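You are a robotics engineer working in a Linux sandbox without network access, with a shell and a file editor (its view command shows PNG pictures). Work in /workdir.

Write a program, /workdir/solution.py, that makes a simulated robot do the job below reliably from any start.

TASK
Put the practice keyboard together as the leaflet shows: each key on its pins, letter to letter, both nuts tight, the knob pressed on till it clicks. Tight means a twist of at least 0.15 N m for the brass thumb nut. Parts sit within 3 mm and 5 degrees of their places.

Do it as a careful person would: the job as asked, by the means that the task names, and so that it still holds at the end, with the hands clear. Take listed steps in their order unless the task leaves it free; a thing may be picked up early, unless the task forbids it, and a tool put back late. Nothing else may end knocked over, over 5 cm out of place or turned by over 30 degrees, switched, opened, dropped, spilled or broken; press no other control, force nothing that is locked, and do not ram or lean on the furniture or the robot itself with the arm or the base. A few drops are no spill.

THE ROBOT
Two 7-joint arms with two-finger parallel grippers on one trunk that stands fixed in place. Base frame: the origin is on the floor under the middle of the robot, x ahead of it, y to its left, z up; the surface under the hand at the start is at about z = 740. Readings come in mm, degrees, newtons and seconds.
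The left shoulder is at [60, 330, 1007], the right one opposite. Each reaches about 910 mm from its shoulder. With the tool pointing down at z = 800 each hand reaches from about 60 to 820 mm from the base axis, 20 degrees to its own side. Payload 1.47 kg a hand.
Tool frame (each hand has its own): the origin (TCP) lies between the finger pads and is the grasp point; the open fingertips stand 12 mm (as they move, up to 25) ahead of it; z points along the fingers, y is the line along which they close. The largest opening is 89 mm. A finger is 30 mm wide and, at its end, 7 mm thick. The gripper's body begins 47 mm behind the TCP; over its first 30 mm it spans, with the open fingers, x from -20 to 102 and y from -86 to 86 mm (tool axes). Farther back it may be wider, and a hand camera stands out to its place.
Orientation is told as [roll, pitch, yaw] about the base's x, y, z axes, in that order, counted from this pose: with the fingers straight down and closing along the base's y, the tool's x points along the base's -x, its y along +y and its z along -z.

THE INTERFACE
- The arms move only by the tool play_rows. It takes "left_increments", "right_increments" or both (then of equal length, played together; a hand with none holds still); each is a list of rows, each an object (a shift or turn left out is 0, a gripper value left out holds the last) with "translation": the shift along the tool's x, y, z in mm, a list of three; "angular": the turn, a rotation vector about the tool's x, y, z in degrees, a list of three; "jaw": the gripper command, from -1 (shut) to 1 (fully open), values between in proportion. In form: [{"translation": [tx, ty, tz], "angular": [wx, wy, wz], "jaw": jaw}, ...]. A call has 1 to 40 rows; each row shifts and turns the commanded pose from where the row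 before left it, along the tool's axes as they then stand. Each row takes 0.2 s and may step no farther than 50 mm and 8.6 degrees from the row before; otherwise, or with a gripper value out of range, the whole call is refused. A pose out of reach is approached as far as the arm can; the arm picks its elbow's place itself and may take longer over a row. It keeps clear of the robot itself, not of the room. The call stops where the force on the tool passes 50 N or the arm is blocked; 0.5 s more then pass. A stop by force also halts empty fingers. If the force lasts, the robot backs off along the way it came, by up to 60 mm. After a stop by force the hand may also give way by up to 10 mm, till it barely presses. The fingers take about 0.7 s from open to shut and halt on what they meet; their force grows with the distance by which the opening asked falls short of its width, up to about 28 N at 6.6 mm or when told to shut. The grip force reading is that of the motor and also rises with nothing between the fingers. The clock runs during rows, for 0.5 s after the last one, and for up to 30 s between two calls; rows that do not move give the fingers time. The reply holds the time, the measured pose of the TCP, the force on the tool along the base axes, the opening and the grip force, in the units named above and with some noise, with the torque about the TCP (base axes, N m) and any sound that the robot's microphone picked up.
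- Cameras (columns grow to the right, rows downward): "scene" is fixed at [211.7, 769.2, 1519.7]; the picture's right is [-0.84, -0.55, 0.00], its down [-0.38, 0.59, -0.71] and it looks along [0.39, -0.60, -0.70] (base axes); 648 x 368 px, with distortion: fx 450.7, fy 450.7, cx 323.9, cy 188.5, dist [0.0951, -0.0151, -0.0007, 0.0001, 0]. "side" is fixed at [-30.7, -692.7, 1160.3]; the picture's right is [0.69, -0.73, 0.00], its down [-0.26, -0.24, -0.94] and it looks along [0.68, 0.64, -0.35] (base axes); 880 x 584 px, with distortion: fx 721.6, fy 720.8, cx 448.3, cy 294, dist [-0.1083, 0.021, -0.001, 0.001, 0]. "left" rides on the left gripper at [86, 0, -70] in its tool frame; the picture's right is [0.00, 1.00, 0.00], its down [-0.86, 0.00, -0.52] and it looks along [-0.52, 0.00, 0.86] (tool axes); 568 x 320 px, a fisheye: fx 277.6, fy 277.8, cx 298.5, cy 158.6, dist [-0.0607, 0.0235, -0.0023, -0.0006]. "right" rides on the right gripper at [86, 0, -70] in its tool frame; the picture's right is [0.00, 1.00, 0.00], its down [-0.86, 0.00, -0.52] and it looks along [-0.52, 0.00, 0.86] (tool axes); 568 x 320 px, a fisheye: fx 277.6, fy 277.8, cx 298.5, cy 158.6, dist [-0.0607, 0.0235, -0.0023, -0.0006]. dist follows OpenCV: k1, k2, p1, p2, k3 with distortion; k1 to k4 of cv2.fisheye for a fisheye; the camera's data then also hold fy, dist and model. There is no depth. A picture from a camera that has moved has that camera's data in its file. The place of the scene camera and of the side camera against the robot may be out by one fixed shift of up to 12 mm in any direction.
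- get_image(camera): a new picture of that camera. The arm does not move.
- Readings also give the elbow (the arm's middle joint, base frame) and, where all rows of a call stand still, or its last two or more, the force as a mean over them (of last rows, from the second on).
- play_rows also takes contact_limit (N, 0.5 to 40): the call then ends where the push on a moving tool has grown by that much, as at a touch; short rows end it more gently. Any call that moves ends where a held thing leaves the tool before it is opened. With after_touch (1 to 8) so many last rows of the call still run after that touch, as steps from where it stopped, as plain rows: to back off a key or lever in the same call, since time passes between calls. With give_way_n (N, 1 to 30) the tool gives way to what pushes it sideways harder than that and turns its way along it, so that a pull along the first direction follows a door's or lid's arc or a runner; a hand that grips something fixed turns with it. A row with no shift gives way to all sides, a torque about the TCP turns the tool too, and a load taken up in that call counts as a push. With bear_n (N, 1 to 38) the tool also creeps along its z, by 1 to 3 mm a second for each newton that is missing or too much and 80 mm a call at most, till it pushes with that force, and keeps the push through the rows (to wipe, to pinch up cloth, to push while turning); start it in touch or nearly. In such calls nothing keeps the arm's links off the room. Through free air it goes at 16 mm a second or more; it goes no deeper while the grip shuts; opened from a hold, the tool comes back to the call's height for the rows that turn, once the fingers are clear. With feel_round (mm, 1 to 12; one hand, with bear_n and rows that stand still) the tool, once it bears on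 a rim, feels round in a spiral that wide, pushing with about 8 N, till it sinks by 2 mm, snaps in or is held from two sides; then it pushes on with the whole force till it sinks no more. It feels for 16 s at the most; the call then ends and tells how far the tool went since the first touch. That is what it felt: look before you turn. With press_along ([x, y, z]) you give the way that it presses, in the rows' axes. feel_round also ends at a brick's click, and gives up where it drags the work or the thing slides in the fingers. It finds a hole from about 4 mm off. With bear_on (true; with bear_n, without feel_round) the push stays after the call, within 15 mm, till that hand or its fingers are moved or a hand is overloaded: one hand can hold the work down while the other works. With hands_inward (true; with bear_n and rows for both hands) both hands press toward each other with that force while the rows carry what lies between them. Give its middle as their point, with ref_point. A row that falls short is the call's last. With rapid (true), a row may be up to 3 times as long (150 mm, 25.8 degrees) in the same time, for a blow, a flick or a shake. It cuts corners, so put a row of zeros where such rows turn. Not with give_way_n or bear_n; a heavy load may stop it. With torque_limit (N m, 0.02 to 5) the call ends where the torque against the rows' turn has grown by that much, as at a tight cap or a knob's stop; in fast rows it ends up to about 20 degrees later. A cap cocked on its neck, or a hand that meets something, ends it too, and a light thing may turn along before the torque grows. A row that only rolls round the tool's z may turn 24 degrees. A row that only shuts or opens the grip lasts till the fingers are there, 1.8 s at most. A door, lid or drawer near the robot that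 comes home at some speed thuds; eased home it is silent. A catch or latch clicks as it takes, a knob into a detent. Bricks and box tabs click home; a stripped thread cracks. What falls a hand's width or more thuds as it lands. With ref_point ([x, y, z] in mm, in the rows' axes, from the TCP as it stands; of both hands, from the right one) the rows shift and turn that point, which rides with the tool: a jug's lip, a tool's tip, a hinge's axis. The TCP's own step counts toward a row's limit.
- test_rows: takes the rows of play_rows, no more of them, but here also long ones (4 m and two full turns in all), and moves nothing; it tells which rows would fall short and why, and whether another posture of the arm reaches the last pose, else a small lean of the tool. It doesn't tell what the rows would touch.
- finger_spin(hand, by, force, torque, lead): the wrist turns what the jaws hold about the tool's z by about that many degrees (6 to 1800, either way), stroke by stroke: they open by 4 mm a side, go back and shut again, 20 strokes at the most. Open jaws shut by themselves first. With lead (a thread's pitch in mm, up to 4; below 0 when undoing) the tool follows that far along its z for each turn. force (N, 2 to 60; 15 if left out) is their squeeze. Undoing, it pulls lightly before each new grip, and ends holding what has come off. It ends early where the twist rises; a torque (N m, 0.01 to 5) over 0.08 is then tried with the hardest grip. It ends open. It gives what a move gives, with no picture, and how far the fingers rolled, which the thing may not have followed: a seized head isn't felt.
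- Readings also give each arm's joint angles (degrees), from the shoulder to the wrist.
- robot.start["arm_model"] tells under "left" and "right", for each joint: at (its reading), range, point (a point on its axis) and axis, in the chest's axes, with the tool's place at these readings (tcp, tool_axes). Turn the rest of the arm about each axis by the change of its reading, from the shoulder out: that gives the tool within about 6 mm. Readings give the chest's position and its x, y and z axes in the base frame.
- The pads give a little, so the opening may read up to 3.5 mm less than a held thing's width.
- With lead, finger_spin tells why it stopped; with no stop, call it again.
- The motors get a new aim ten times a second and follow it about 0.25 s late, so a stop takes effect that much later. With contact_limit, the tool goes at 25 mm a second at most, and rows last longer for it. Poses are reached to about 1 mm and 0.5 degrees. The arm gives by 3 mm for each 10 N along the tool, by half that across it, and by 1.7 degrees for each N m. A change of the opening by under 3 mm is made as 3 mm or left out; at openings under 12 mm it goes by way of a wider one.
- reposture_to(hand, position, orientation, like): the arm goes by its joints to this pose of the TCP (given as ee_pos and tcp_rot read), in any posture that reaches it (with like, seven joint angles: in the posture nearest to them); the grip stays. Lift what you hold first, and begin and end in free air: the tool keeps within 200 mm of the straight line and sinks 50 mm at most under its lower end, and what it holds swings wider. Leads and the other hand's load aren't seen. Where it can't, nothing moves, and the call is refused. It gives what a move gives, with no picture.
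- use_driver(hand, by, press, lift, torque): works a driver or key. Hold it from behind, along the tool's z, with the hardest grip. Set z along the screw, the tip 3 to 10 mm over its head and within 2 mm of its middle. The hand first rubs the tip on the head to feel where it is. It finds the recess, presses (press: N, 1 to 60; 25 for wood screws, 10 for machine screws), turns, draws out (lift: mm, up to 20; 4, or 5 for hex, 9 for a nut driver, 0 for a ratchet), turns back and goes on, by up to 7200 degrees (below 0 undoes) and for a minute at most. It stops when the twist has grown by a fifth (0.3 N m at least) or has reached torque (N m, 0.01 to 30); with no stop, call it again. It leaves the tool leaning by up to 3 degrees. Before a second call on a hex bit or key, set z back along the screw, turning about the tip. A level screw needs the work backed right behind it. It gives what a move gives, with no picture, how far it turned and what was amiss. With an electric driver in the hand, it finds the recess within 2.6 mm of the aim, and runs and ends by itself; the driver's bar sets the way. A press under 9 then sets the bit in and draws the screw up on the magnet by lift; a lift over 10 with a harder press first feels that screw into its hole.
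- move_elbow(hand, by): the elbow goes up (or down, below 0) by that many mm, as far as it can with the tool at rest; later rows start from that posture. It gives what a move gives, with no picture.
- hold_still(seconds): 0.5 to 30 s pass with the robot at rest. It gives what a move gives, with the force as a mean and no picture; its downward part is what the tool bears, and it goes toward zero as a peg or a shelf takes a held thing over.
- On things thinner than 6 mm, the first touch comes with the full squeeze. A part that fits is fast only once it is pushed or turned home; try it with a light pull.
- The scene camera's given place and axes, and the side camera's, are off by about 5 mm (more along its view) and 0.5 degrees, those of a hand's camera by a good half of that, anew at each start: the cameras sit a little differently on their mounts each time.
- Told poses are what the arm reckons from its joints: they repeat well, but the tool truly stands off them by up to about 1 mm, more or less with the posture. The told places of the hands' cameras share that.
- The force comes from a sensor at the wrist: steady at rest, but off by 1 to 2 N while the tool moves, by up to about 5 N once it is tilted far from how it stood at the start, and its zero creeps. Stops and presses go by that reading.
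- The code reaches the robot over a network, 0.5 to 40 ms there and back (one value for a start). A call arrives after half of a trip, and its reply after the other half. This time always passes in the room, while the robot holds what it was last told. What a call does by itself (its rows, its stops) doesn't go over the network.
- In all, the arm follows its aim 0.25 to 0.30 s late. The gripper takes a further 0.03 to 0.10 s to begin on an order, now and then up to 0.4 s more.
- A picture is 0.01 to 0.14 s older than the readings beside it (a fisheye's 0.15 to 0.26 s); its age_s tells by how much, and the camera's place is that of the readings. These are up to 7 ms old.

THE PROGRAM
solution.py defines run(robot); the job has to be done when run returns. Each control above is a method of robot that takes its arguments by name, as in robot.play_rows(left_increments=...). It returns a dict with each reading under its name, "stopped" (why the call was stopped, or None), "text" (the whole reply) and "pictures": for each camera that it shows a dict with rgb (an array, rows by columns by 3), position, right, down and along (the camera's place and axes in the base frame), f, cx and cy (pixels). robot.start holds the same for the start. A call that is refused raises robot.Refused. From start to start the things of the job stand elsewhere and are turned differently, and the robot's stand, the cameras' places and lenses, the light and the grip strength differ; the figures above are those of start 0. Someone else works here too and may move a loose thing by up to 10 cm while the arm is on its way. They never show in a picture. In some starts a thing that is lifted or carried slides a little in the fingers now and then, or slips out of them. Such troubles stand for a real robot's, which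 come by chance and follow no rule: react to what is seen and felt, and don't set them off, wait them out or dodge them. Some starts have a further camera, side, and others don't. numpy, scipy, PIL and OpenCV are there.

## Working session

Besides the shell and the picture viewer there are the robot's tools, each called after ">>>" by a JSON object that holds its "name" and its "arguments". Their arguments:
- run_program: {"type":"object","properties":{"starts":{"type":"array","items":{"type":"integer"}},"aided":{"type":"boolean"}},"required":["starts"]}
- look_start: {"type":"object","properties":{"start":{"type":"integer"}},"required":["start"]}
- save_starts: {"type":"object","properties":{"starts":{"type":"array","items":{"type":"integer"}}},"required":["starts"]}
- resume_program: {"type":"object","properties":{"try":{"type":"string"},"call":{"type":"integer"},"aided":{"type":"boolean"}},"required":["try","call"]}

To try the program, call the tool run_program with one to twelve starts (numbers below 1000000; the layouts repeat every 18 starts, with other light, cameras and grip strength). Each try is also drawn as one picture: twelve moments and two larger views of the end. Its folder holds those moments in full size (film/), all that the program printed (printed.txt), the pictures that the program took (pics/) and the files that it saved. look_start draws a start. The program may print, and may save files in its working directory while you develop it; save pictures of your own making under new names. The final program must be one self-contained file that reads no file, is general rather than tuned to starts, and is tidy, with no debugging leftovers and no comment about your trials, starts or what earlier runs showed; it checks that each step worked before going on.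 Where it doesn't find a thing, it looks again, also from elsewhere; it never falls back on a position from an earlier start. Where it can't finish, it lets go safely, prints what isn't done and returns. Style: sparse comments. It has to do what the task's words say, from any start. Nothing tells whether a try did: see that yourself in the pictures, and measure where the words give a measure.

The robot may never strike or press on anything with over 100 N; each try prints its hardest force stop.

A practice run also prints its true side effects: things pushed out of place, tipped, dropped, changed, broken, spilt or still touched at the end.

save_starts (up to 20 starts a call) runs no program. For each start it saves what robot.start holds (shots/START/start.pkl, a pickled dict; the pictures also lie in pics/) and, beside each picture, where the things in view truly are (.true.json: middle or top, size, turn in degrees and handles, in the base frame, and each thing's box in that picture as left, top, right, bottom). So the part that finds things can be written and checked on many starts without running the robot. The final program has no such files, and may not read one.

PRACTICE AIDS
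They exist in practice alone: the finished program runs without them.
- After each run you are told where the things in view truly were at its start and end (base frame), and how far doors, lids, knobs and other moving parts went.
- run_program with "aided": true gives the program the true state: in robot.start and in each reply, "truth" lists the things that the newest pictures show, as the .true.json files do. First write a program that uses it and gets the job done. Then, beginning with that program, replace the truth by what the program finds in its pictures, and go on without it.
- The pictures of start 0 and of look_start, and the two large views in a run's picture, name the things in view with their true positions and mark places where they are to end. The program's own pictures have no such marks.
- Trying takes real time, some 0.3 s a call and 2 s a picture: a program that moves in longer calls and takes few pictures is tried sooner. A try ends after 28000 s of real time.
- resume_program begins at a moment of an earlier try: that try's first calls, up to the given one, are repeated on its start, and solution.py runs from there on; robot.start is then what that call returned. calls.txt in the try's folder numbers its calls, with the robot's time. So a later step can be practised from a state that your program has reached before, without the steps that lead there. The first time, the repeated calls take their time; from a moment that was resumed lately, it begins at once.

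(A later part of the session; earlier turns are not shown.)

```bash
cd /workdir/dev; cat p3_parts.py
```

```text
# ---------------------------------------------------------------- the loose parts
# A key's frame has the base's y, so that it only moves along x and z to its seat.

def slab(xs, ys, zs, top_xs=None, top_ys=None):
    ring = lambda x, y, z: np.array([(x[0], y[0], z), (x[1], y[0], z), (x[1], y[1], z), (x[0], y[1], z)], float)
    return ring(xs, ys, zs[0]), ring(top_xs or xs, top_ys or ys, zs[1])


def drum(radii, zs):
    angles = np.arange(24) * np.pi / 12
    return tuple(np.stack([r * np.cos(angles), r * np.sin(angles), 0 * angles + z], 1) for r, z in zip(radii, zs))


class Shape:
    """A part as convex pieces, with the colour step at its rim and the marks on its top."""

    def __init__(self, name, pieces, step=None, marks=None):
        self.name, self.pieces, self.marks, self.step = name, pieces, marks or Outline(), step
        self.upright, self.angle, self.roll = self, 0, np.eye(4)
        self.corners = np.vstack([np.vstack(piece) for piece in pieces])
        self.low, self.high = self.corners.min(0), self.corners.max(0)
        self.middle = (self.low + self.high) / 2
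        self.faces = [np.unique(ConvexHull(np.vstack(piece)).equations.round(6), axis=0) for piece in pieces]
        self.edges = Outline()
        for lower, upper in pieces:
            for a, b in [*zip(lower, np.roll(lower, 1, 0)), *zip(upper, np.roll(upper, 1, 0)), *zip(lower, upper)]:
                spacing = 1.5 if 8 < math.dist(a[:2], b[:2]) < 15 else 3.5
                self.edges.line(a, b, BRIGHT if step is None else step, "rim", spacing, outward=UP)

    def blocks(self, eye, points, before=np.inf):
        """Which sight lines from the eye through the points meet the part."""
        hit = np.zeros(len(points), bool)
        for faces in self.faces:
            closing = (points - eye) @ faces[:, :3].T
            when = -(faces[:, :3] @ eye + faces[:, 3]) / np.where(np.abs(closing) < 1e-9, 1e-9, closing)
            enter = np.where(closing < 0, when, 0).max(1)
            hit |= (enter < np.where(closing >= 0, when, np.inf).min(1)) & (enter < before)
        return hit

    def outline(self, view, pose):
        eye = apply(inverse(pose), view.pose[:3, 3])
        points = self.edges.points
        side = np.cross(self.edges.tangents, points - eye)
        side /= np.linalg.norm(side, axis=1, keepdims=True) + 1e-9
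        plus, minus = self.blocks(eye, points + 0.05 * side), self.blocks(eye, points - 0.05 * side)
        shown = (plus != minus) & (self.step is not None)
        rim = self.edges.only(shown)
        rim.outward = np.where(plus[:, None], -side, side)[shown]
        return rim.join(self.marks.only(~self.blocks(eye, self.marks.points, 0.995)))


KEY_FRONT, KEY_NOTCH, KEY_REAR, KEY_TOP, KEY_DOT_Y = -74.0, -26.0, 76.0, 16.0, -57.5
SLOT_EDGES = LOW_C_X - PITCH / 2 + np.r_[np.arange(5) * 3 * PITCH / 5, (3 + np.arange(8) * 4 / 7) * PITCH, 8 * PITCH]
SLOT_X = (SLOT_EDGES[:-1] + SLOT_EDGES[1:]) / 2
WHITE_SLOTS, BLACK_SLOTS = (0, 2, 4, 5, 7, 9, 11, 12), (1, 3, 6, 8, 10)


def white_key(index):
    slot, centre = WHITE_SLOTS[index], LOW_C_X + index * PITCH
    tail = (SLOT_EDGES[slot] - centre + 0.5, SLOT_EDGES[slot + 1] - centre - 0.5)
    tint = np.array(DOT_COLOURS[index]) - 235.0
    marks = Outline().ring((0, KEY_DOT_Y, KEY_TOP), 8.6, tint / np.abs(tint).sum(), "dot", 24)
    marks.ring((SLOT_X[slot] - centre, REAR_PIN_Y, KEY_TOP), 2.5, -BRIGHT, "hole", 8)
    right = [(11.25, KEY_FRONT), (11.25, KEY_NOTCH), (tail[1], KEY_NOTCH), (tail[1], KEY_REAR)]
    left = [(tail[0], KEY_REAR), (tail[0], KEY_NOTCH), (-11.25, KEY_NOTCH), (-11.25, KEY_FRONT)]
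    marks.loop(right + left, KEY_TOP, (0.1, 0.3, 0.6), "rim", 3.0)
    return Shape(NOTES[index], [slab((-11.25, 11.25), (KEY_FRONT, KEY_NOTCH), (0, KEY_TOP)),
                                slab(tail, (KEY_NOTCH - 1, KEY_REAR), (0, KEY_TOP))], marks=marks)


def panel_marks():
    marks = Outline().loop([(-110, -4), (110, -4), (110, 4), (-110, 4)], 12, (0.6, 0.4, 0), "stripe")
    for x in (-136, 136):
        marks.ring((x, 0, 12), 3.3, (0, -0.4, -0.6), "hole", 10)
    return marks


def black_marks():
    marks = Outline().ring((0, REAR_PIN_Y, KEY_TOP), 2.5, -BRIGHT, "hole", 12)
    return marks.line((-5, -20.5, 27), (5, -20.5, 27), -REDDER, "end", 1.2).line(
        (5.5, 75.6, KEY_TOP), (-5.5, 75.6, KEY_TOP), -REDDER, "end", 1.2)


WHITE_KEYS = [white_key(index) for index in range(8)]
BLACK_KEY = Shape("black key", [slab((-5.75, 5.75), (-24.5, 75.6), (0, KEY_TOP)),
                                slab((-5.75, 5.75), (-24.5, 37.5), (KEY_TOP, 27), (-5, 5), (-20.5, 37.5))],
                  (-0.5, -0.3, -0.3), black_marks())
PANEL = Shape("top panel", [slab((-150, 150), (-25, 25), (0, 12))], -REDDER, panel_marks())
GOLD_RIM, GOLD_TOP = (0.4, 0.3, -1.0), (0.4, 0.6, -0.7)
NUT = Shape("nut", [drum((10.9, 11.85), (2.4, 11.5)), drum((11.85, 10.15), (11.5, 16))], GOLD_RIM,
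            Outline().ring((0, 0, 16), 10.15, GOLD_TOP, "top", 24))
KNOB = Shape("knob", [drum((11.1, 11.8), (0.8, 10.6)), drum((11.8, 10.6), (10.6, 18))], GOLD_RIM,
             Outline().ring((0, 0, 18), 10.6, GOLD_TOP, "top", 24))


def is_round(shape):
    return shape.upright in (NUT, KNOB)


def spins(shape):
    return is_round(shape) and shape.angle != 90


def tumbled(shape, angle):
    """A part as it comes to rest when rolled over by about this angle."""
    marks, axes = shape.marks.only(shape.marks.tags == "dot"), turn([0, angle, 0])
    pieces = [drum((11.9, 10.6), (0.5, 17.3))] if shape is KNOB else shape.pieces + [drum((8.7, 8.7), (0, 2.4))] * (shape is NUT)
    corners = np.vstack([ring for piece in pieces for ring in piece])
    if shape in WHITE_KEYS:
        for x, y in ((0, WHITE_PIN_Y), (shape.pieces[1][0][:, 0].mean(), REAR_PIN_Y)):
            marks.ring((x, y, 0), 2.5, -BRIGHT, "hole", 8)
    if is_round(shape):
        marks.ring((0, 0, 0.4), 3.3, -BRIGHT, "hole", 12)
    else:
        faces = ConvexHull(corners @ axes.T).equations
        face = max(faces[faces[:, 2] < -0.98], key=lambda face: face @ np.r_[axes @ shape.middle, 1])
        axes = turn(np.degrees(np.cross(face[:3], -UP))) @ axes
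    roll = frame((-axes[0] @ shape.middle, 0, -(corners @ axes[2]).min()), axes)
    rolled = Shape(shape.name, [tuple(apply(roll, ring) for ring in piece) for piece in pieces],
                   -REDDER if shape.step is None else shape.step, marks.moved(roll))
    rolled.upright, rolled.angle, rolled.roll = shape, angle, roll
    return rolled


TUMBLED = {shape: [tumbled(shape, angle) for angle in ((90, 180) if is_round(shape) else (90, 180, -90))]
           for shape in (*WHITE_KEYS, BLACK_KEY, NUT, KNOB)}


class Part:
    def __init__(self, shape, pose, merit=1.0):
        self.shape, self.pose, self.merit = shape, pose, merit

    @property
    def centre(self):
        return apply(self.pose, self.shape.middle)

    @property
    def on_table(self):
        return self.centre[2] < TABLE + DECK_Z

    def hides(self, view, points):
        local = inverse(self.pose)
        return self.shape.blocks(apply(local, view.pose[:3, 3]), apply(local, points), 0.99)

    def distance(self, points):
        """How far points lie beside the part, seen from above."""
        corners = apply(self.pose, self.shape.corners)[:, :2].astype(np.float32)
        middle, size, angle = cv2.minAreaRect(corners)
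        local = (np.asarray(points)[..., :2] - middle) @ turn([0, 0, angle])[:2, :2]
        return np.linalg.norm(np.maximum(np.abs(local) - np.array(size) / 2, 0), axis=-1)


def fit_shape(views, shape, pose, spread, reaches):
    """Like fit_pose, but turning about the part's middle and with its rim as each view sees it."""
    middle = frame(shape.middle)
    place = lambda x: nudged(pose @ middle, x) @ inverse(middle)
    spread = np.r_[spread, [0.5] * 2 * (len(views) - 1)]
    layout = lambda x: [(shifted(view.pose, (*x[4 + 2 * i:6 + 2 * i], 0)) if i else view.pose, place(x))
                        for i, view in enumerate(views)]
    fit = None
    for stage in reaches:
        now = pose if fit is None else place(fit.x)
        fit = Fit([(view, shape.outline(view, now)) for view in views], layout, spread, stage, fit and fit.x)
    fit.pose = place(fit.x)
    return fit


# ---------------------------------------------------------------- finding parts on the table

PALE, DARK, GOLD, BLUE = range(4)
UNSEEN = 9.0


def ramp(values, low, high):
    return np.clip((values - low) / (high - low), 0, 1)


def classify(view):
    """For each pixel, how pale, dark, golden, blue or wooden it is, judged against the table top."""
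    if not hasattr(view, "classes"):
        soft = cv2.GaussianBlur(view.rgb, (0, 0), 0.8)
        warmth = np.log((soft[..., 0] + 12) / (soft[..., 2] + 12))
        light = (soft @ BRIGHT).astype(np.float32)
        likely = (view.clear(6) > 0) & (warmth > 0.2) & (warmth < 1.1) & (soft[..., 1] > 0.65 * soft[..., 0]) & (light > 60)
        usual = np.median(warmth[likely]) if likely.sum() > 2000 else 0.55
        weight = (likely & (np.abs(warmth - usual) < 0.25)).astype(np.float32) + 1e-5
        spread = lambda image: cv2.blur(cv2.blur(image, (31, 31)), (31, 31))
        shine = light / np.maximum(spread(light * weight) / spread(weight), 50)
        grey = ramp(warmth, 0.7 * usual, 0.35 * usual)
        blue = ramp(warmth, -0.35, -0.6) * ramp(soft[..., 2] - soft[..., 0], 12, 22)
        dark = np.maximum(ramp(shine, 0.55, 0.4), grey * ramp(shine, 0.75, 0.6)) * (1 - blue)
        gold = ramp(warmth, usual + 0.35, usual + 0.7) * (1 - dark) * (soft[..., 1] > 0.55 * soft[..., 0])
        pale = grey * ramp(shine, 0.65, 0.85) * (1 - blue)
        wood = np.clip(1 - pale - dark - gold - blue, 0, 1) * (soft[..., 1] > 0.6 * soft[..., 0])
        view.classes = np.dstack([pale, dark, gold, blue]).astype(np.float32), wood.astype(np.float32)
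        view.cold = ramp(warmth, 0.8 * usual, 0.4 * usual).astype(np.float32)
    return view.classes


def sharpness(view, points):
    """How well a view shows the table at these points."""
    ray = view.pose[:3, 3] - points
    distance = np.linalg.norm(ray, axis=-1)
    return (view.focal[0] / distance) ** 2 * np.maximum(ray[..., 2] / distance, 0) ** 3


class Chart:
    """What several views together show on the table, seen from above."""
    corner, step, size = np.array([160.0, -620.0]), 2.0, (440, 730)

    def __init__(self, views, level=0.0):
        x, y = np.mgrid[:self.size[0], :self.size[1]] * self.step + self.corner[:, None, None]
        self.points = points = np.stack([x, y, np.full(x.shape, TABLE + level + 14)], -1)
        total, self.cover, self.bare = 0, 0, False
        for view in views:
            pixels, ground, clear = view.pixels(points), view.pixels(points - 14 * UP), view.clear(4)
            sharp = sharpness(view, points).astype(np.float32)
            weight = sharp * view.sample(pixels, clear, cv2.INTER_NEAREST)
            kinds, wood = classify(view)
            total = total + weight[..., None] * view.sample(pixels, kinds)
            self.cover = self.cover + weight
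            self.bare = self.bare | (view.sample(ground, wood * clear) > 0.6) & (sharp > 0.01)
        self.classes = total / (self.cover[..., None] + 1e-3)

    def clear_off(self, parts):
        for part in parts:
            covered = part.distance(self.points) < 3
            self.classes[covered], self.bare = 0, self.bare | covered

    @classmethod
    def cells(cls, points):
        return (np.asarray(points)[..., :2] - cls.corner) / cls.step

    @classmethod
    def index(cls, points):
        cells = np.round(cls.cells(points)).astype(np.int32)
        return tuple(np.clip(cells[..., i], 0, cls.size[i] - 1) for i in (0, 1))

    def bars(self, kind, length, width, rim, least):
        """Places where a bar of this kind stands out from what lies round it: (score, x, y, direction)."""
        image = np.ascontiguousarray(self.classes[..., kind])
        half = int((length / 2 + rim) / self.step) + 2
        row, column = np.mgrid[-half:half + 1, -half:half + 1] * self.step
        best, heading = np.full(image.shape, -1.0, np.float32), np.zeros(image.shape)
        for angle in np.arange(0, 180, 450 / length) if length > width else [0]:
            c, s = math.cos(math.radians(angle)), math.sin(math.radians(angle))
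            along, across = np.abs(row * c + column * s), np.abs(column * c - row * s)
            inside = ramp(along - length / 2, 1, -1) * ramp(across - width / 2, 1, -1)
            beside = (along < length / 2) * (np.abs(across - width / 2 - rim) < 3)
            beyond = (across < width / 2) * (np.abs(along - length / 2 - rim / 2) < 3)
            kernel = inside / inside.sum() - 0.7 * beside / beside.sum() - 0.3 * beyond / beyond.sum()
            score = cv2.filter2D(image, -1, kernel.astype(np.float32), borderType=cv2.BORDER_CONSTANT)
            heading[score > best] = angle
            best = np.maximum(best, score)
        on_table = cv2.blur(self.bare.astype(np.float32), (half + 15,) * 2) > 0.25
        rows, columns = np.nonzero(on_table & (best > least) & (best >= cv2.dilate(best, np.ones((11, 11), np.uint8))))
        return sorted(((best[r, c], *(self.corner + self.step * np.array([r, c])), heading[r, c]) for r, c in zip(rows, columns)), reverse=True)


def best_views(views, pose, shape, count=3, least=0.02):
    """The views that show most of a part most sharply."""
    points = apply(pose, shape.edges.points[::5])
    merits = []
    for view in views:
        shown = view.sample(view.pixels(points), view.clear(), cv2.INTER_NEAREST).mean()
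        merits.append(shown ** 2 * sharpness(view, points).mean() * (shown > 0.4))
    return [views[i] for i in np.argsort(merits)[::-1][:count] if merits[i] > max(least, 0.12 * max(merits))]


def circle(centre, radius, count=16):
    return Outline().ring(centre, radius, BRIGHT, count=count).points


def carry(poses, points):
    """The points as each of a stack of poses carries them."""
    return np.einsum("nij,pj->npi", poses[:, :3, :3], points) + poses[:, None, :3, 3]


def hue_of(colours):
    level = np.log(np.asarray(colours, float) + 25)
    return level - level.mean(-1, keepdims=True)


def dot_gaps(views, poses):
    """For a white key at each pose: how far the colour where its dot would be lies from each note's."""
    spots = np.vstack([circle((0, KEY_DOT_Y, KEY_TOP), 6.3, 12), circle((0, -39, KEY_TOP), 6, 6)])
    hues, gaps = hue_of(DOT_COLOURS), np.full((len(poses), 8), np.nan)
    for view in views:
        pixels = view.pixels(carry(poses, spots))
        shown = (view.sample(pixels, view.clear(), cv2.INTER_NEAREST) > 0).mean(1) > 0.9
        shown &= sharpness(view, carry(poses, spots[:1])[:, 0]) > 0.06
        seen = hue_of(view.sample(pixels))
        white = seen[:, 12:].mean(1, keepdims=True)
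        seen = seen[:, :12] - white
        strength = np.clip(seen.mean(1) @ hues.T / (hues ** 2).sum(1), 0.4, 1.4)
        apart = np.linalg.norm(seen[:, :, None] - strength[:, None, :, None] * hues, axis=-1).mean(1)
        gap = apart / (strength * np.linalg.norm(hues, axis=1)) + 2 * np.maximum(np.linalg.norm(white, axis=-1) - 0.15, 0)
        gaps = np.fmin(gaps, np.where(shown[:, None], gap, np.nan))
    return np.nan_to_num(gaps, nan=UNSEEN)


def hole_contrast(view, pose):
    """How much darker or warmer than its top a black key is where its hole should be."""
    line = box((-0.7, 0.7), REAR_PIN_Y + np.array([-1.5, 0, 1.5, -8, -6.5, 6.5, 8]), (KEY_TOP,))
    colours = np.log(view.sample(view.pixels(apply(pose, line))).reshape(2, 7, 3).mean(0) + 8)
    gaps = np.array([colours[around].mean(0) - colours[:3] for around in ([3, 4], [5, 6])])
    return np.maximum((gaps @ BRIGHT).min(0), (gaps @ -REDDER).min(0)).max()


def cold_top(view, pose):
    """How much colder in colour the top of a black key is than what shows beside and beyond it."""
    classify(view)
    cold = lambda points: view.sample(view.pixels(apply(pose, points)), view.cold).mean()
    top = np.vstack([box((-3.5, 0, 3.5), np.linspace(-17, 35, 8), (27,)), box((-4, 4), (52, 58, 70), (KEY_TOP,))])
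    ends = lambda out: np.vstack([box((-3, 0, 3), (-20.5 - out,), (27,)), box((-3, 0, 3), (75.6 + out,), (KEY_TOP,))])
    return (cold(top) - min(cold(top + (side, 0, 0)) for side in (-12, 12)) + cold(ends(-1.8)) - cold(ends(1.8))) / 2


def face_doubt(view, pose, shape):
    """How far the end of a nut or knob that a view shows belies its pose: the lower one has a hole, the upper none."""
    pose, shape = pose @ shape.roll, shape.upright
    eye = apply(inverse(pose), view.pose[:3, 3]) - shape.middle
    facing = eye[2] / np.linalg.norm(eye)
    end = (0, 0, shape.high[2] if facing > 0 else 0.4)
    middle, rim = (np.log(view.sample(view.pixels(apply(pose, circle(end, radius)))) @ BRIGHT + 8) for radius in (1.5, 6))
    hole = ramp(np.percentile(rim, 35) - middle.mean(), 0.08, 0.25)
    return ramp(abs(facing), 0.15, 0.3) * (hole if facing > 0 else 1 - hole)


ROUGH, TILTED, ROUGH_REACH = (5, 6, 0.3, 0.01, 0.01, 3), (5, 6, 3, 3, 1, 3), ((5, 4), (3, 2, 1.5))


def merit_of(part):
    return part.merit


def count_of(shape, parts):
    return sum(part.shape.upright is shape for part in parts)


def lying(shape, x, y, yaw):
    return flat(x, y, TABLE, yaw) @ frame(-shape.middle * (1, 1, 0))


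def rated(views, shape, pose, reaches=ROUGH_REACH, known=False, spread=ROUGH):
    """The part as fitted to the views that show it best, with a merit; a known one need not show its dot or hole."""
    near = best_views(views, pose, shape)
    if not near:
        return Part(shape, pose, 0.0)
    fit = fit_shape(near, shape, pose, spread, reaches)
    merit = np.mean((fit.strong / (1 + (fit.miss / 0.9) ** 4))[fit.seen]) if fit.seen.any() else 0.0
    if shape in WHITE_KEYS:
        gap = dot_gaps(views, fit.pose[None])[0, WHITE_KEYS.index(shape)]
        merit -= 0.1 if known and gap == UNSEEN else 0.6 * np.clip(gap - 0.3, 0, 1)
    if shape is BLACK_KEY:
        merit += np.mean([0.25 * ramp(hole_contrast(view, fit.pose), 0.1, 0.5) + 0.25 * ramp(cold_top(view, fit.pose), 0.1, 0.9)
                          for view in near]) - 0.25
    if is_round(shape) and not (known and shape.angle):
        merit -= 0.4 * np.mean([face_doubt(view, fit.pose, shape) for view in near])
    return Part(shape, fit.pose, merit)


def refound(view, shape, pose, turnable=True):
    """The part in a close view, wherever near this pose it lies."""
    if is_round(shape):
        rounds = [[(x, y, 0) for x, y in ((0, 0), (5, 0), (-5, 0), (0, 5), (0, -5))]]
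    else:
        rounds = [[(0, along, 0) for along in (0, 6, -6, 13, -13)], list(itertools.product((-6, 0, 6), (-7, 7), (-7, 0, 7)))]
    middle, best = frame(shape.middle), Part(shape, pose, 0.0)
    for starts in rounds:
        if best.merit < 0.75:
            starts = [flat(*((along, side) if shape is PANEL else (side, along)), 0, yaw) for side, along, yaw in starts]
            best = max([best] + [rated([view], shape, pose @ middle @ start @ inverse(middle), ((8, 5), (3, 2, 1.5)), True)
                                 for start in starts], key=merit_of)
    if shape is BLACK_KEY and turnable and best.merit < 0.7:
        other = refound(view, shape, lying(shape, *best.centre[:2], yaw_of(best.pose) + 180), False)
        return other if other.merit > best.merit + 0.15 else best
    return best


def polished(views, part):
    """The best match near a first one that may have caught on a shadow."""
    for _ in range(2):
        if part.merit < 0.8:
            x, y = part.centre[:2]
            poses = [lying(part.shape, x, y, yaw_of(part.pose) + yaw) @ frame((side, along, 0))
                     for yaw in (-5, 5, 175, 185) for side in (-3, 3) for along in (-4, 4)]
            part = max([part] + [rated(views, part.shape, pose) for pose in poses], key=merit_of)
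    return part


def propped(views, part):
    """A better match for a key, if there is one, with either end or both resting on other parts."""
    if part.merit > 0.75 or len(best_views(views, part.pose, part.shape)) < 2:
        return part
    middle, slope = frame(part.shape.middle), math.degrees(KEY_TOP / np.ptp(part.shape.corners[:, 1]))
    poses = [part.pose @ middle @ frame((0, 0, lift), turn([tilt, 0, yaw])) @ inverse(middle)
             for lift, tilt in ((8, slope), (8, -slope), (16, 0)) for yaw in (0, 180)]
    best = max((rated(views, part.shape, pose, spread=TILTED) for pose in poses), key=merit_of)
    best.merit -= 0.08
    return max(part, best, key=merit_of) if apply(best.pose, part.shape.corners)[:, 2].min() > TABLE - 3 else part


def best_way(views, ways, x, y, yaw):
    """The best match here among the ways in which a part may lie."""
    found = []
    for way in ways:
        if is_round(way):
            x, y = rated(views, way, lying(way, x, y, yaw)).centre[:2]
            found += [rated(views, way, lying(way, x, y, yaw + more)) for more in range(0, 360, 360 if spins(way) else 15)]
        else:
            part = polished(views, rated(views, way, lying(way, x, y, yaw)))
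            found.append(part if way is PANEL else propped(views, part))
    log('ways', *[f'{w.name[:2]}{w.angle}:{max(p.merit for p in found if p.shape is w):.2f}' for w in ways])  #dev
    return max(found, key=merit_of)


def white_key_at(views, x, y, heading):
    found = []
    for yaw in (heading - 90, heading + 90):
        pose = lying(WHITE_KEYS[1], x, y, yaw)
        tries = np.array([pose @ frame((dx, dy, 0)) for dx in range(-8, 9, 2) for dy in range(-20, 21, 2)])
        gaps = dot_gaps(views, tries)
        for index in np.argsort(gaps.min(0))[:3]:
            if gaps[:, index].min() < 0.6:
                found.append(rated(views, WHITE_KEYS[index], tries[gaps[:, index].argmin()]))
    return found


def guess_parts(views, chart, wanted):
    guesses = []
    if wanted & set(WHITE_KEYS):
        for _, x, y, heading in chart.bars(PALE, 150, 13, 15, 0.35)[:24]:
            guesses += white_key_at(views, x, y, heading)
    if BLACK_KEY in wanted:
        for score, x, y, heading in chart.bars(DARK, 98, 10, 16, 0.3)[:12]:
            best = max((rated(views, BLACK_KEY, lying(BLACK_KEY, x, y, heading + way) @ frame((0, along, 0)))
                        for way in (-90, 90) for along in (-6, 6)), key=merit_of)
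            guesses.append(polished(views, best) if score > 0.6 else best)
    if wanted & {NUT, KNOB}:
        for _, x, y, _ in chart.bars(GOLD, 18, 18, 14, 0.25)[:8]:
            guesses += [rated(views, shape, lying(shape, x, y, 0)) for shape in (NUT, KNOB)]
            guesses[-1].merit += 0.05  # From afar the knob passes for a nut more readily than a nut for the knob.
    if PANEL in wanted:
        for _, x, y, heading in chart.bars(BLUE, 296, 46, 8, 0.35)[:3]:
            guesses.append(rated(views, PANEL, lying(PANEL, x, y, heading)))
    return [part for part in guesses if in_the_open(chart, part)]


def ways_of(shape):
    return [shape, *TUMBLED.get(shape, ())]


def guess_tumbled(views, chart, shape):
    bar = (GOLD, 18, 18, 14) if is_round(shape) else (DARK, 98, 18, 16) if shape is BLACK_KEY else (PALE, 150, 15, 15)
    guesses = [best_way(views, ways_of(shape), x, y, heading + 90) for _, x, y, heading in chart.bars(*bar, 0.25)[:5]]
    return [part for part in guesses if in_the_open(chart, part)]


def in_the_open(chart, part):
    low, high = part.shape.low - 16, part.shape.high + 16
    around = Outline().loop([low[:2], (high[0], low[1]), high[:2], (low[0], high[1])], 0, BRIGHT).points
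    return chart.bare[chart.index(apply(part.pose, around))].mean() > (0.3 if part.merit > 0.75 else 0.55)


def strays_on(base, fitted, views):
    """Nuts and knobs that lie loose on the keyboard."""
    found = []
    for level in (DECK_Z - 0.5, DECK_Z + 12):
        chart = Chart(views, level)
        chart.bare = base.distance(chart.points) < 20
        for (_, x, y, _), shape in itertools.product(chart.bars(GOLD, 18, 18, 14, 0.25)[:5], (NUT, KNOB)):
            part = rated(views, shape, raised(lying(shape, x, y, 0), level))
            if part.merit > 0.68 and all(other.distance(part.centre) > 8 for other in fitted if is_round(other.shape)):
                found.append(part)
    return found


def still_there(views, part):
    """Brings a known part's pose up to date, if the views show its place well."""
    if not best_views(views, part.pose, part.shape, least=0.25):
        return True
    seen = rated(views, part.shape, part.pose, known=True)
    if seen.merit > 0.6:
        part.pose = seen.pose
    return seen.merit > 0.35


def choose_parts(guesses, stock, taken):
    """The best of the guesses, so many of each shape, no two in one place and none on the table where it is taken."""
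    parts = []
    for part in sorted(guesses, key=merit_of, reverse=True):
        shape = part.shape
        inside = apply(part.pose, shape.middle + np.linspace(-0.4, 0.4, 9)[:, None] * (shape.high - shape.low) * (0, 1, 0))
        if (part.merit > (0.4 if is_round(shape) else 0.5) and count_of(shape.upright, parts) < stock.get(shape.upright, 0)
                and all((other.distance(inside) > 0).mean() > 0.6 for other in parts + taken * bool(part.on_table))):
            parts.append(part)
    return parts
```

```bash
cd /workdir/dev; cat p4_plan.py
```

```text
# ---------------------------------------------------------------- room to move

STUDS, STUD_Z, SHAFT, SHAFT_Z = ((-137.6, 64.0), (134.3, 64.0)), 60.0, (-112.5, 3.8), 52.0
BASE = Shape("base", [slab(BASE_X, BASE_Y, (0, DECK_Z))]
             + [slab((x - 3, x + 3), (y - 3, y + 3), (DECK_Z, STUD_Z)) for x, y in (*STUDS, SHAFT)])
WALLS = Shape("walls", [slab(xs, (WELL_Y[0], BASE_Y[1]), (0, DECK_Z)) for xs in ((BASE_X[0], WELL_X[0]), (WELL_X[1], BASE_X[1]))]
              + [slab(WELL_X, (WELL_Y[1], BASE_Y[1]), (0, DECK_Z))])


def disc(radius):
    return cv2.getStructuringElement(cv2.MORPH_ELLIPSE, (2 * round(radius / Chart.step) + 1,) * 2)


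def finger_points(opening, tip):
    half = opening / 2
    one = np.vstack([box(np.linspace(-15, 15, 5), (half, half + 7), (tip,)),
                     box((-12, 0, 12), (half + 12,), (tip - 18,)), box((-15, 0, 15), (half + 18,), (tip - 40,)),
                     box((-15, 15), (half + 30, half + 42), (tip - 60,))])
    return np.vstack([one, one * (1, -1, 1)])


BODY_POINTS = np.vstack([box((-20, 20), np.linspace(-45, 45, 7), (-47,)),
                         box(np.linspace(38, 102, 5), (-30, -15, 0, 15, 30), (-47,)), box((102,), (-30, 0, 30), (-77,)),
                         circle((0, 0, -120), 55)[::2], circle((0, 0, -220), 55)[::2]])


def hand_points(opening, tip=None):
    return np.vstack([finger_points(opening, tip or tip_length(opening)), BODY_POINTS])


def heights_of(parts):
    heights = np.zeros(Chart.size, np.float32)
    for part in parts:
        for piece in part.shape.pieces:
            corners = apply(part.pose, np.vstack(piece))
            hull = cv2.convexHull(np.round(Chart.cells(corners)[:, ::-1]).astype(np.int32))
            heights = np.maximum(heights, cv2.fillConvexPoly(0 * heights, hull, float(corners[:, 2].max() - TABLE)))
    return heights


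def room_on(bare, cover, parts):
    """For each cell, how far it lies from all that was seen to be neither table top nor a part; below 0 inside."""
    known = cv2.morphologyEx(bare.astype(np.uint8), cv2.MORPH_OPEN, disc(6)) | cv2.dilate(
        (heights_of(parts) > 0).astype(np.uint8), disc(4))
    count, labels = cv2.connectedComponents(known)
    known = labels == 1 + np.argmax(np.bincount(labels.ravel(), minlength=2)[1:])
    other = cv2.morphologyEx((~known & (cover > 0.01)).astype(np.uint8), cv2.MORPH_OPEN, disc(20))
    return Chart.step * (cv2.distanceTransform(1 - other, cv2.DIST_L2, 3) - cv2.distanceTransform(other, cv2.DIST_L2, 3))


class Relief:
    """Tells how near a set of points comes to the parts on the table and to whatever else stands there."""
    CLASH = 1000

    def __init__(self, parts, room):
        heights = heights_of(parts)
        self.layers = [(cv2.dilate(heights, disc(margin)), over, cost)
                       for margin, over, cost in ((2, 2, self.CLASH), (4, 4, 60), (8, 6, 30), (18, 12, 12))]
        self.room = room

    def highest(self, points):
        return TABLE + self.layers[2][0][Chart.index(points)]

    def crowding(self, points):
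        cells, z = Chart.index(points), points[..., 2] - TABLE
        cost = (np.maximum(30 - (self.room[cells] + np.clip(0.3 * z, 0, 20) * (z < 140) + 999 * (z > 320)).min(-1), 0) / 3) ** 2
        for heights, over, price in self.layers:
            top = heights[cells]
            cost = cost + price * ((top > 0) & (z < top + over)).any(-1)
        return cost


# ---------------------------------------------------------------- choosing grips

TIP_FROM, TIP_TO = 50, -25


class Grip:
    """How a hand takes a part: the tool's pose in the part's frame before and after the fingers shut."""

    def __init__(self, arm, before, after, width, opening, cost):
        self.arm, self.before, self.after, self.width, self.opening, self.cost = arm, before, after, width, opening, cost


def twins(shape, pose):
    """The poses in which the part looks and fits the same."""
    return [pose @ flat(0, 0, 0, yaw) for yaw in range(0, 360, 15 if spins(shape) else 180 if shape is PANEL else 360)]


def span(key, y):
    """The middle and the width of a key between fingers at this place along it."""
    xs = key.edges.points[np.abs(key.edges.points[:, 1] - y) < 15, 0]
    return (xs.min() + xs.max()) / 2, np.ptp(xs)


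def turning_hold(shape):
    """Like fitting_hold for a tumbled part: a round one is to be tipped over, a key handed to the other hand."""
    if is_round(shape):
        width, lean = np.ptp(shape.corners[:, 1]), math.radians(TIP_FROM)
        inset = (shape.middle[2] - 2 - 4 * math.cos(lean)) / math.sin(lean)
        return tool(shape.middle, 0, (0, TIP_FROM)) @ frame((15 - inset, 0, 4 - tip_length(width))), width
    y = 62 if shape.upright is BLACK_KEY else 15
    x, width = span(shape, y)
    return tool((x, y, 2.5 + tip_length(width)), 90), width


def waiting_pose(side):
    return tool((460, 200 * side, 900), 180)


def offering_pose(shape, side):
    """How the hand of this side holds out a tumbled part, its top toward the other hand."""
    taker = tool((460, 0, 900), 180, (side * abs(shape.angle) / 2, 0))
    return taker @ inverse(shape.roll @ fitting_hold(shape.upright)[0])


def fitting_hold(shape):
    """The tool's pose in the part's frame for fitting it, and the width between the fingers."""
    if shape.angle:
        return turning_hold(shape)
    if shape in WHITE_KEYS:
        place, depth, yaw, width = (0, -44), 8, 90, 22.5
    elif shape is BLACK_KEY:
        place, depth, yaw, width = (0, 14), 13, 90, 11.5
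    elif shape is PANEL:
        place, depth, yaw, width = (40, 0), 9.5, 0, 50
    else:
        place, depth, yaw, width = (0, 0), 12, 0, shape.high[0] - shape.low[0]
    return tool((*place, shape.high[2] - depth + tip_length(width)), yaw), width


def handles(shape):
    """Where a part can be taken just to carry it: x, y, the fingers' yaw, the width, the cost."""
    if is_round(shape):
        return [(0, 0, yaw, np.ptp(shape.corners[:, 1]), 0) for yaw in range(0, 360, 360 if spins(shape) else 180)]
    if shape is PANEL:
        return [(x, 0, 0, 50, (x / 10) ** 2) for x in range(-120, 121, 20)]
    places = [(y, *span(shape, y)) for y in ((-14, 5, 25, 42, 64) if shape.upright is BLACK_KEY else (-64, -46, -4, 20, 44, 64))]
    return [(x, y, yaw, width, abs(y - shape.middle[1]) / 6) for y, x, width in places for yaw in (90, -90)]


def strain(arm, poses, spare=9):
    """How hard these poses are on the arm; a hand may lean steeply only in the middle of the table."""
    slack, bend, wind = arm.slack(poses), arm.bend(poses), 180 - np.abs(arm.winding(poses) - 180)
    across, aside = -arm.side * poses[..., 1, 3], np.abs(poses[..., 1, 3] - WRIST_LENGTH * poses[..., 1, 2])
    slack = np.minimum(slack, FOLDED + 7 - slack)
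    cost = np.maximum(25 - slack, 0) + 3 * np.maximum(16 - wind, 0) + 3 * np.maximum(22 - bend, 0) + np.maximum(across - 120, 0) / 2
    steep = (poses[..., 2, 2] > -0.7) & ((wind < 80) | (aside > 280))
    return np.where((slack < 7) | (bend < 10) | (wind < spare) | (across > 190) | steep, Relief.CLASH, cost + 200 * arm.shuns(poses))


def turning(arm, poses, others):
    return np.abs(arm.winding(poses) - arm.winding(others))


def fitting_costs(arm, shape, poses, seats, relief):
    """For a part at each pose: what it costs this arm to fit it, with which opening and on which seat."""
    hold, width = fitting_hold(shape)
    takes, puts = poses @ hold, np.array(seats) @ hold
    crowding = np.array([relief.crowding(carry(takes, hand_points(width + gap, tip_length(width)))) + price
                         for gap, price in ((16, 0), (8, 15))])
    ways = (strain(arm, puts, 5) + turning(arm, takes[:, None], puts[None]) / 20
            + np.linalg.norm(takes[:, None, :2, 3] - puts[:, :2, 3], axis=-1) / 30)
    return strain(arm, takes) + 20 * arm.parked + crowding.min(0) + ways.min(1), width + np.array([16, 8])[crowding.argmin(0)], ways.argmin(1)


def plan_fitting(arms, part, seats, relief):
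    """The best way to take a part and fit it in one go: the grip, the part's pose for it and the seat."""
    poses, plans = np.array(twins(part.shape, part.pose)), []
    hold, width = fitting_hold(part.shape)
    for arm in arms:
        costs, openings, chosen = fitting_costs(arm, part.shape, poses, seats, relief)
        i = costs.argmin()
        plans.append((Grip(arm, hold, hold, width, openings[i], costs[i]), poses[i], seats[chosen[i]]))
    return min(plans, key=lambda plan: plan[0].cost)


def carrying_grips(arm, part, relief):
    """Ways to take a part with a leaning hand, best first."""
    shape, found = part.shape, []
    skews = (0,) if is_round(shape) else (0, -10, 10, -20, 20) if shape is PANEL else (0, -12, 12, -24, 24, -36, 36)
    rolls = (0,) if is_round(shape) else (0, -3, 3, -6, 6) if shape is PANEL else (0, -5, 5, -10, 10)
    angles = np.array(list(itertools.product(skews, range(-36, 37, 4), rolls)), float)
    leans = Rotation.from_euler("YX", angles[:, 1:], degrees=True).as_matrix() @ DOWN
    itself = Relief([part], np.full(Chart.size, 99.0))
    for twin in twins(shape, np.eye(4)):
        for x, y, yaw, width, price in handles(shape):
            tip = tip_length(width)
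            lift = 2.5 - (leans @ finger_points(width + 12, tip)[:10].T)[:, 2].min(1).clip(
                None, (leans @ (finger_points(width + 12, tip)[:10] * (1, -1, 1)).T)[:, 2].min(1))
            before, after = (np.tile(np.eye(4), (len(angles), 1, 1)) for _ in range(2))
            for poses, turns in ((before, yaw + angles[:, 0]), (after, yaw + 0 * angles[:, 0])):
                poses[:, :3, :3] = Rotation.from_euler("z", turns[:, None], degrees=True).as_matrix() @ leans
                poses[:, :3, 3] = (x, y, 0) - poses[:, :3, 2] * (tip - 7)
                poses[:, 2, 3] = lift
                poses[:] = twin @ poses
            takes = part.pose @ before
            cost = strain(arm, takes) + price + np.abs(angles) @ (1.5, 1.0, 6.0)
            for skew in skews:
                chosen = np.nonzero((angles[:, 0] == skew) & (cost < Relief.CLASH))[0]
                if not len(chosen):
                    continue
                opening = width / math.cos(math.radians(skew)) + 30 * math.tan(math.radians(abs(skew))) + 12
                body = carry(takes[chosen], BODY_POINTS)
                swung = np.array([part.pose @ twin @ flat(x, y, 0, skew * share) @ frame((-x, -y, 0)) for share in (0.5, 1)])
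                total = (cost[chosen] + relief.crowding(carry(takes[chosen], hand_points(opening, tip)))
                         + itself.crowding(body) + Relief.CLASH * (body[..., 2].min(1) < TABLE + 8)
                         + (relief.crowding(carry(swung, shape.edges.points)).max() if skew else 0))
                i = chosen[total.argmin()]
                found.append(Grip(arm, before[i], after[i], width, opening, total.min()))
    return sorted(found, key=lambda grip: grip.cost)


def plan_staging(arms, part, grip, seats, relief):
    """Where to lay down a part held like this so that it can be fitted from there: the cost and the pose."""
    shape = part.shape
    x, y, yaw = (grid.ravel() for grid in np.mgrid[290:720:24, -360:600:24, 0:360:30])
    spots = np.tile(np.eye(4), (len(x), 1, 1))
    spots[:, :3, :3] = Rotation.from_euler("z", yaw[:, None], degrees=True).as_matrix()
    spots[:, :3, 3] = np.stack([x, y, TABLE + 0 * x], 1)
    puts, take = spots @ grip.after, part.pose @ grip.before
    cost = (strain(grip.arm, puts) + turning(grip.arm, puts, take) / 15
            + np.linalg.norm(puts[:, :2, 3] - take[:2, 3], axis=1) / 25 + np.maximum(380 - x, 0) / 4)
    low, high = shape.low - 8, shape.high + 8
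    floor = box(*(np.linspace(low[i], high[i], int((high[i] - low[i]) / 15) + 2) for i in (0, 1)), (0,))
    good = np.nonzero(cost < Relief.CLASH)[0]
    cost[good] += 2 * relief.crowding(carry(spots[good], floor))
    good = np.nonzero(cost < Relief.CLASH)[0]
    cost[good] += relief.crowding(carry(puts[good], hand_points(grip.width + 14)))
    flips = twins(shape, np.eye(4))[::6 if is_round(shape) else 1]
    cost[good] += np.min([fitting_costs(arm, shape, spots[good] @ flip, seats[::len(seats) // 4 + 1], relief)[0]
                          for arm in arms for flip in flips], 0)
    return cost.min(), spots[cost.argmin()]


def plan_fetching(arms, part, seats, relief):
    """The best way to bring a part to where it can be taken for fitting: the grip and the spot."""
    plans = []
    for arm in arms:
        for grip in carrying_grips(arm, part, relief)[:1]:
            cost, spot = plan_staging(arms, part, grip, seats, relief)
            grip.cost += cost
            plans.append((grip, spot))
    return min(plans, key=lambda plan: plan[0].cost, default=(None, None))


def plan_dragging(arms, part, relief):
    """The best way to draw a part into the open with the shut fingertips on its top: the cost, arm, pose and shift."""
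    shape, plans = part.shape, []
    y = 54 if shape is BLACK_KEY else -46 if shape.upright in WHITE_KEYS else 0
    top = apply(part.pose, (0, y, KEY_TOP if shape is BLACK_KEY else shape.high[2])) + tip_length(0) * UP
    points = apply(part.pose, shape.edges.points)
    for shift in circle((0, 0, 0), 36):
        way = sum(relief.crowding(points[:, None] + share * shift).mean() for share in (0.15, 0.4, 0.7, 1, 1))
        for arm, yaw in itertools.product(arms, range(0, 360, 90)):
            start = tool(top, yaw_of(part.pose) + yaw)
            ends = np.array([start, shifted(start, shift)])
            hand = (strain(arm, ends) + relief.crowding(carry(ends, hand_points(0)))).max()
            plans.append((way + hand, arm, start, shift))
    return min(plans, key=lambda plan: plan[0])
```

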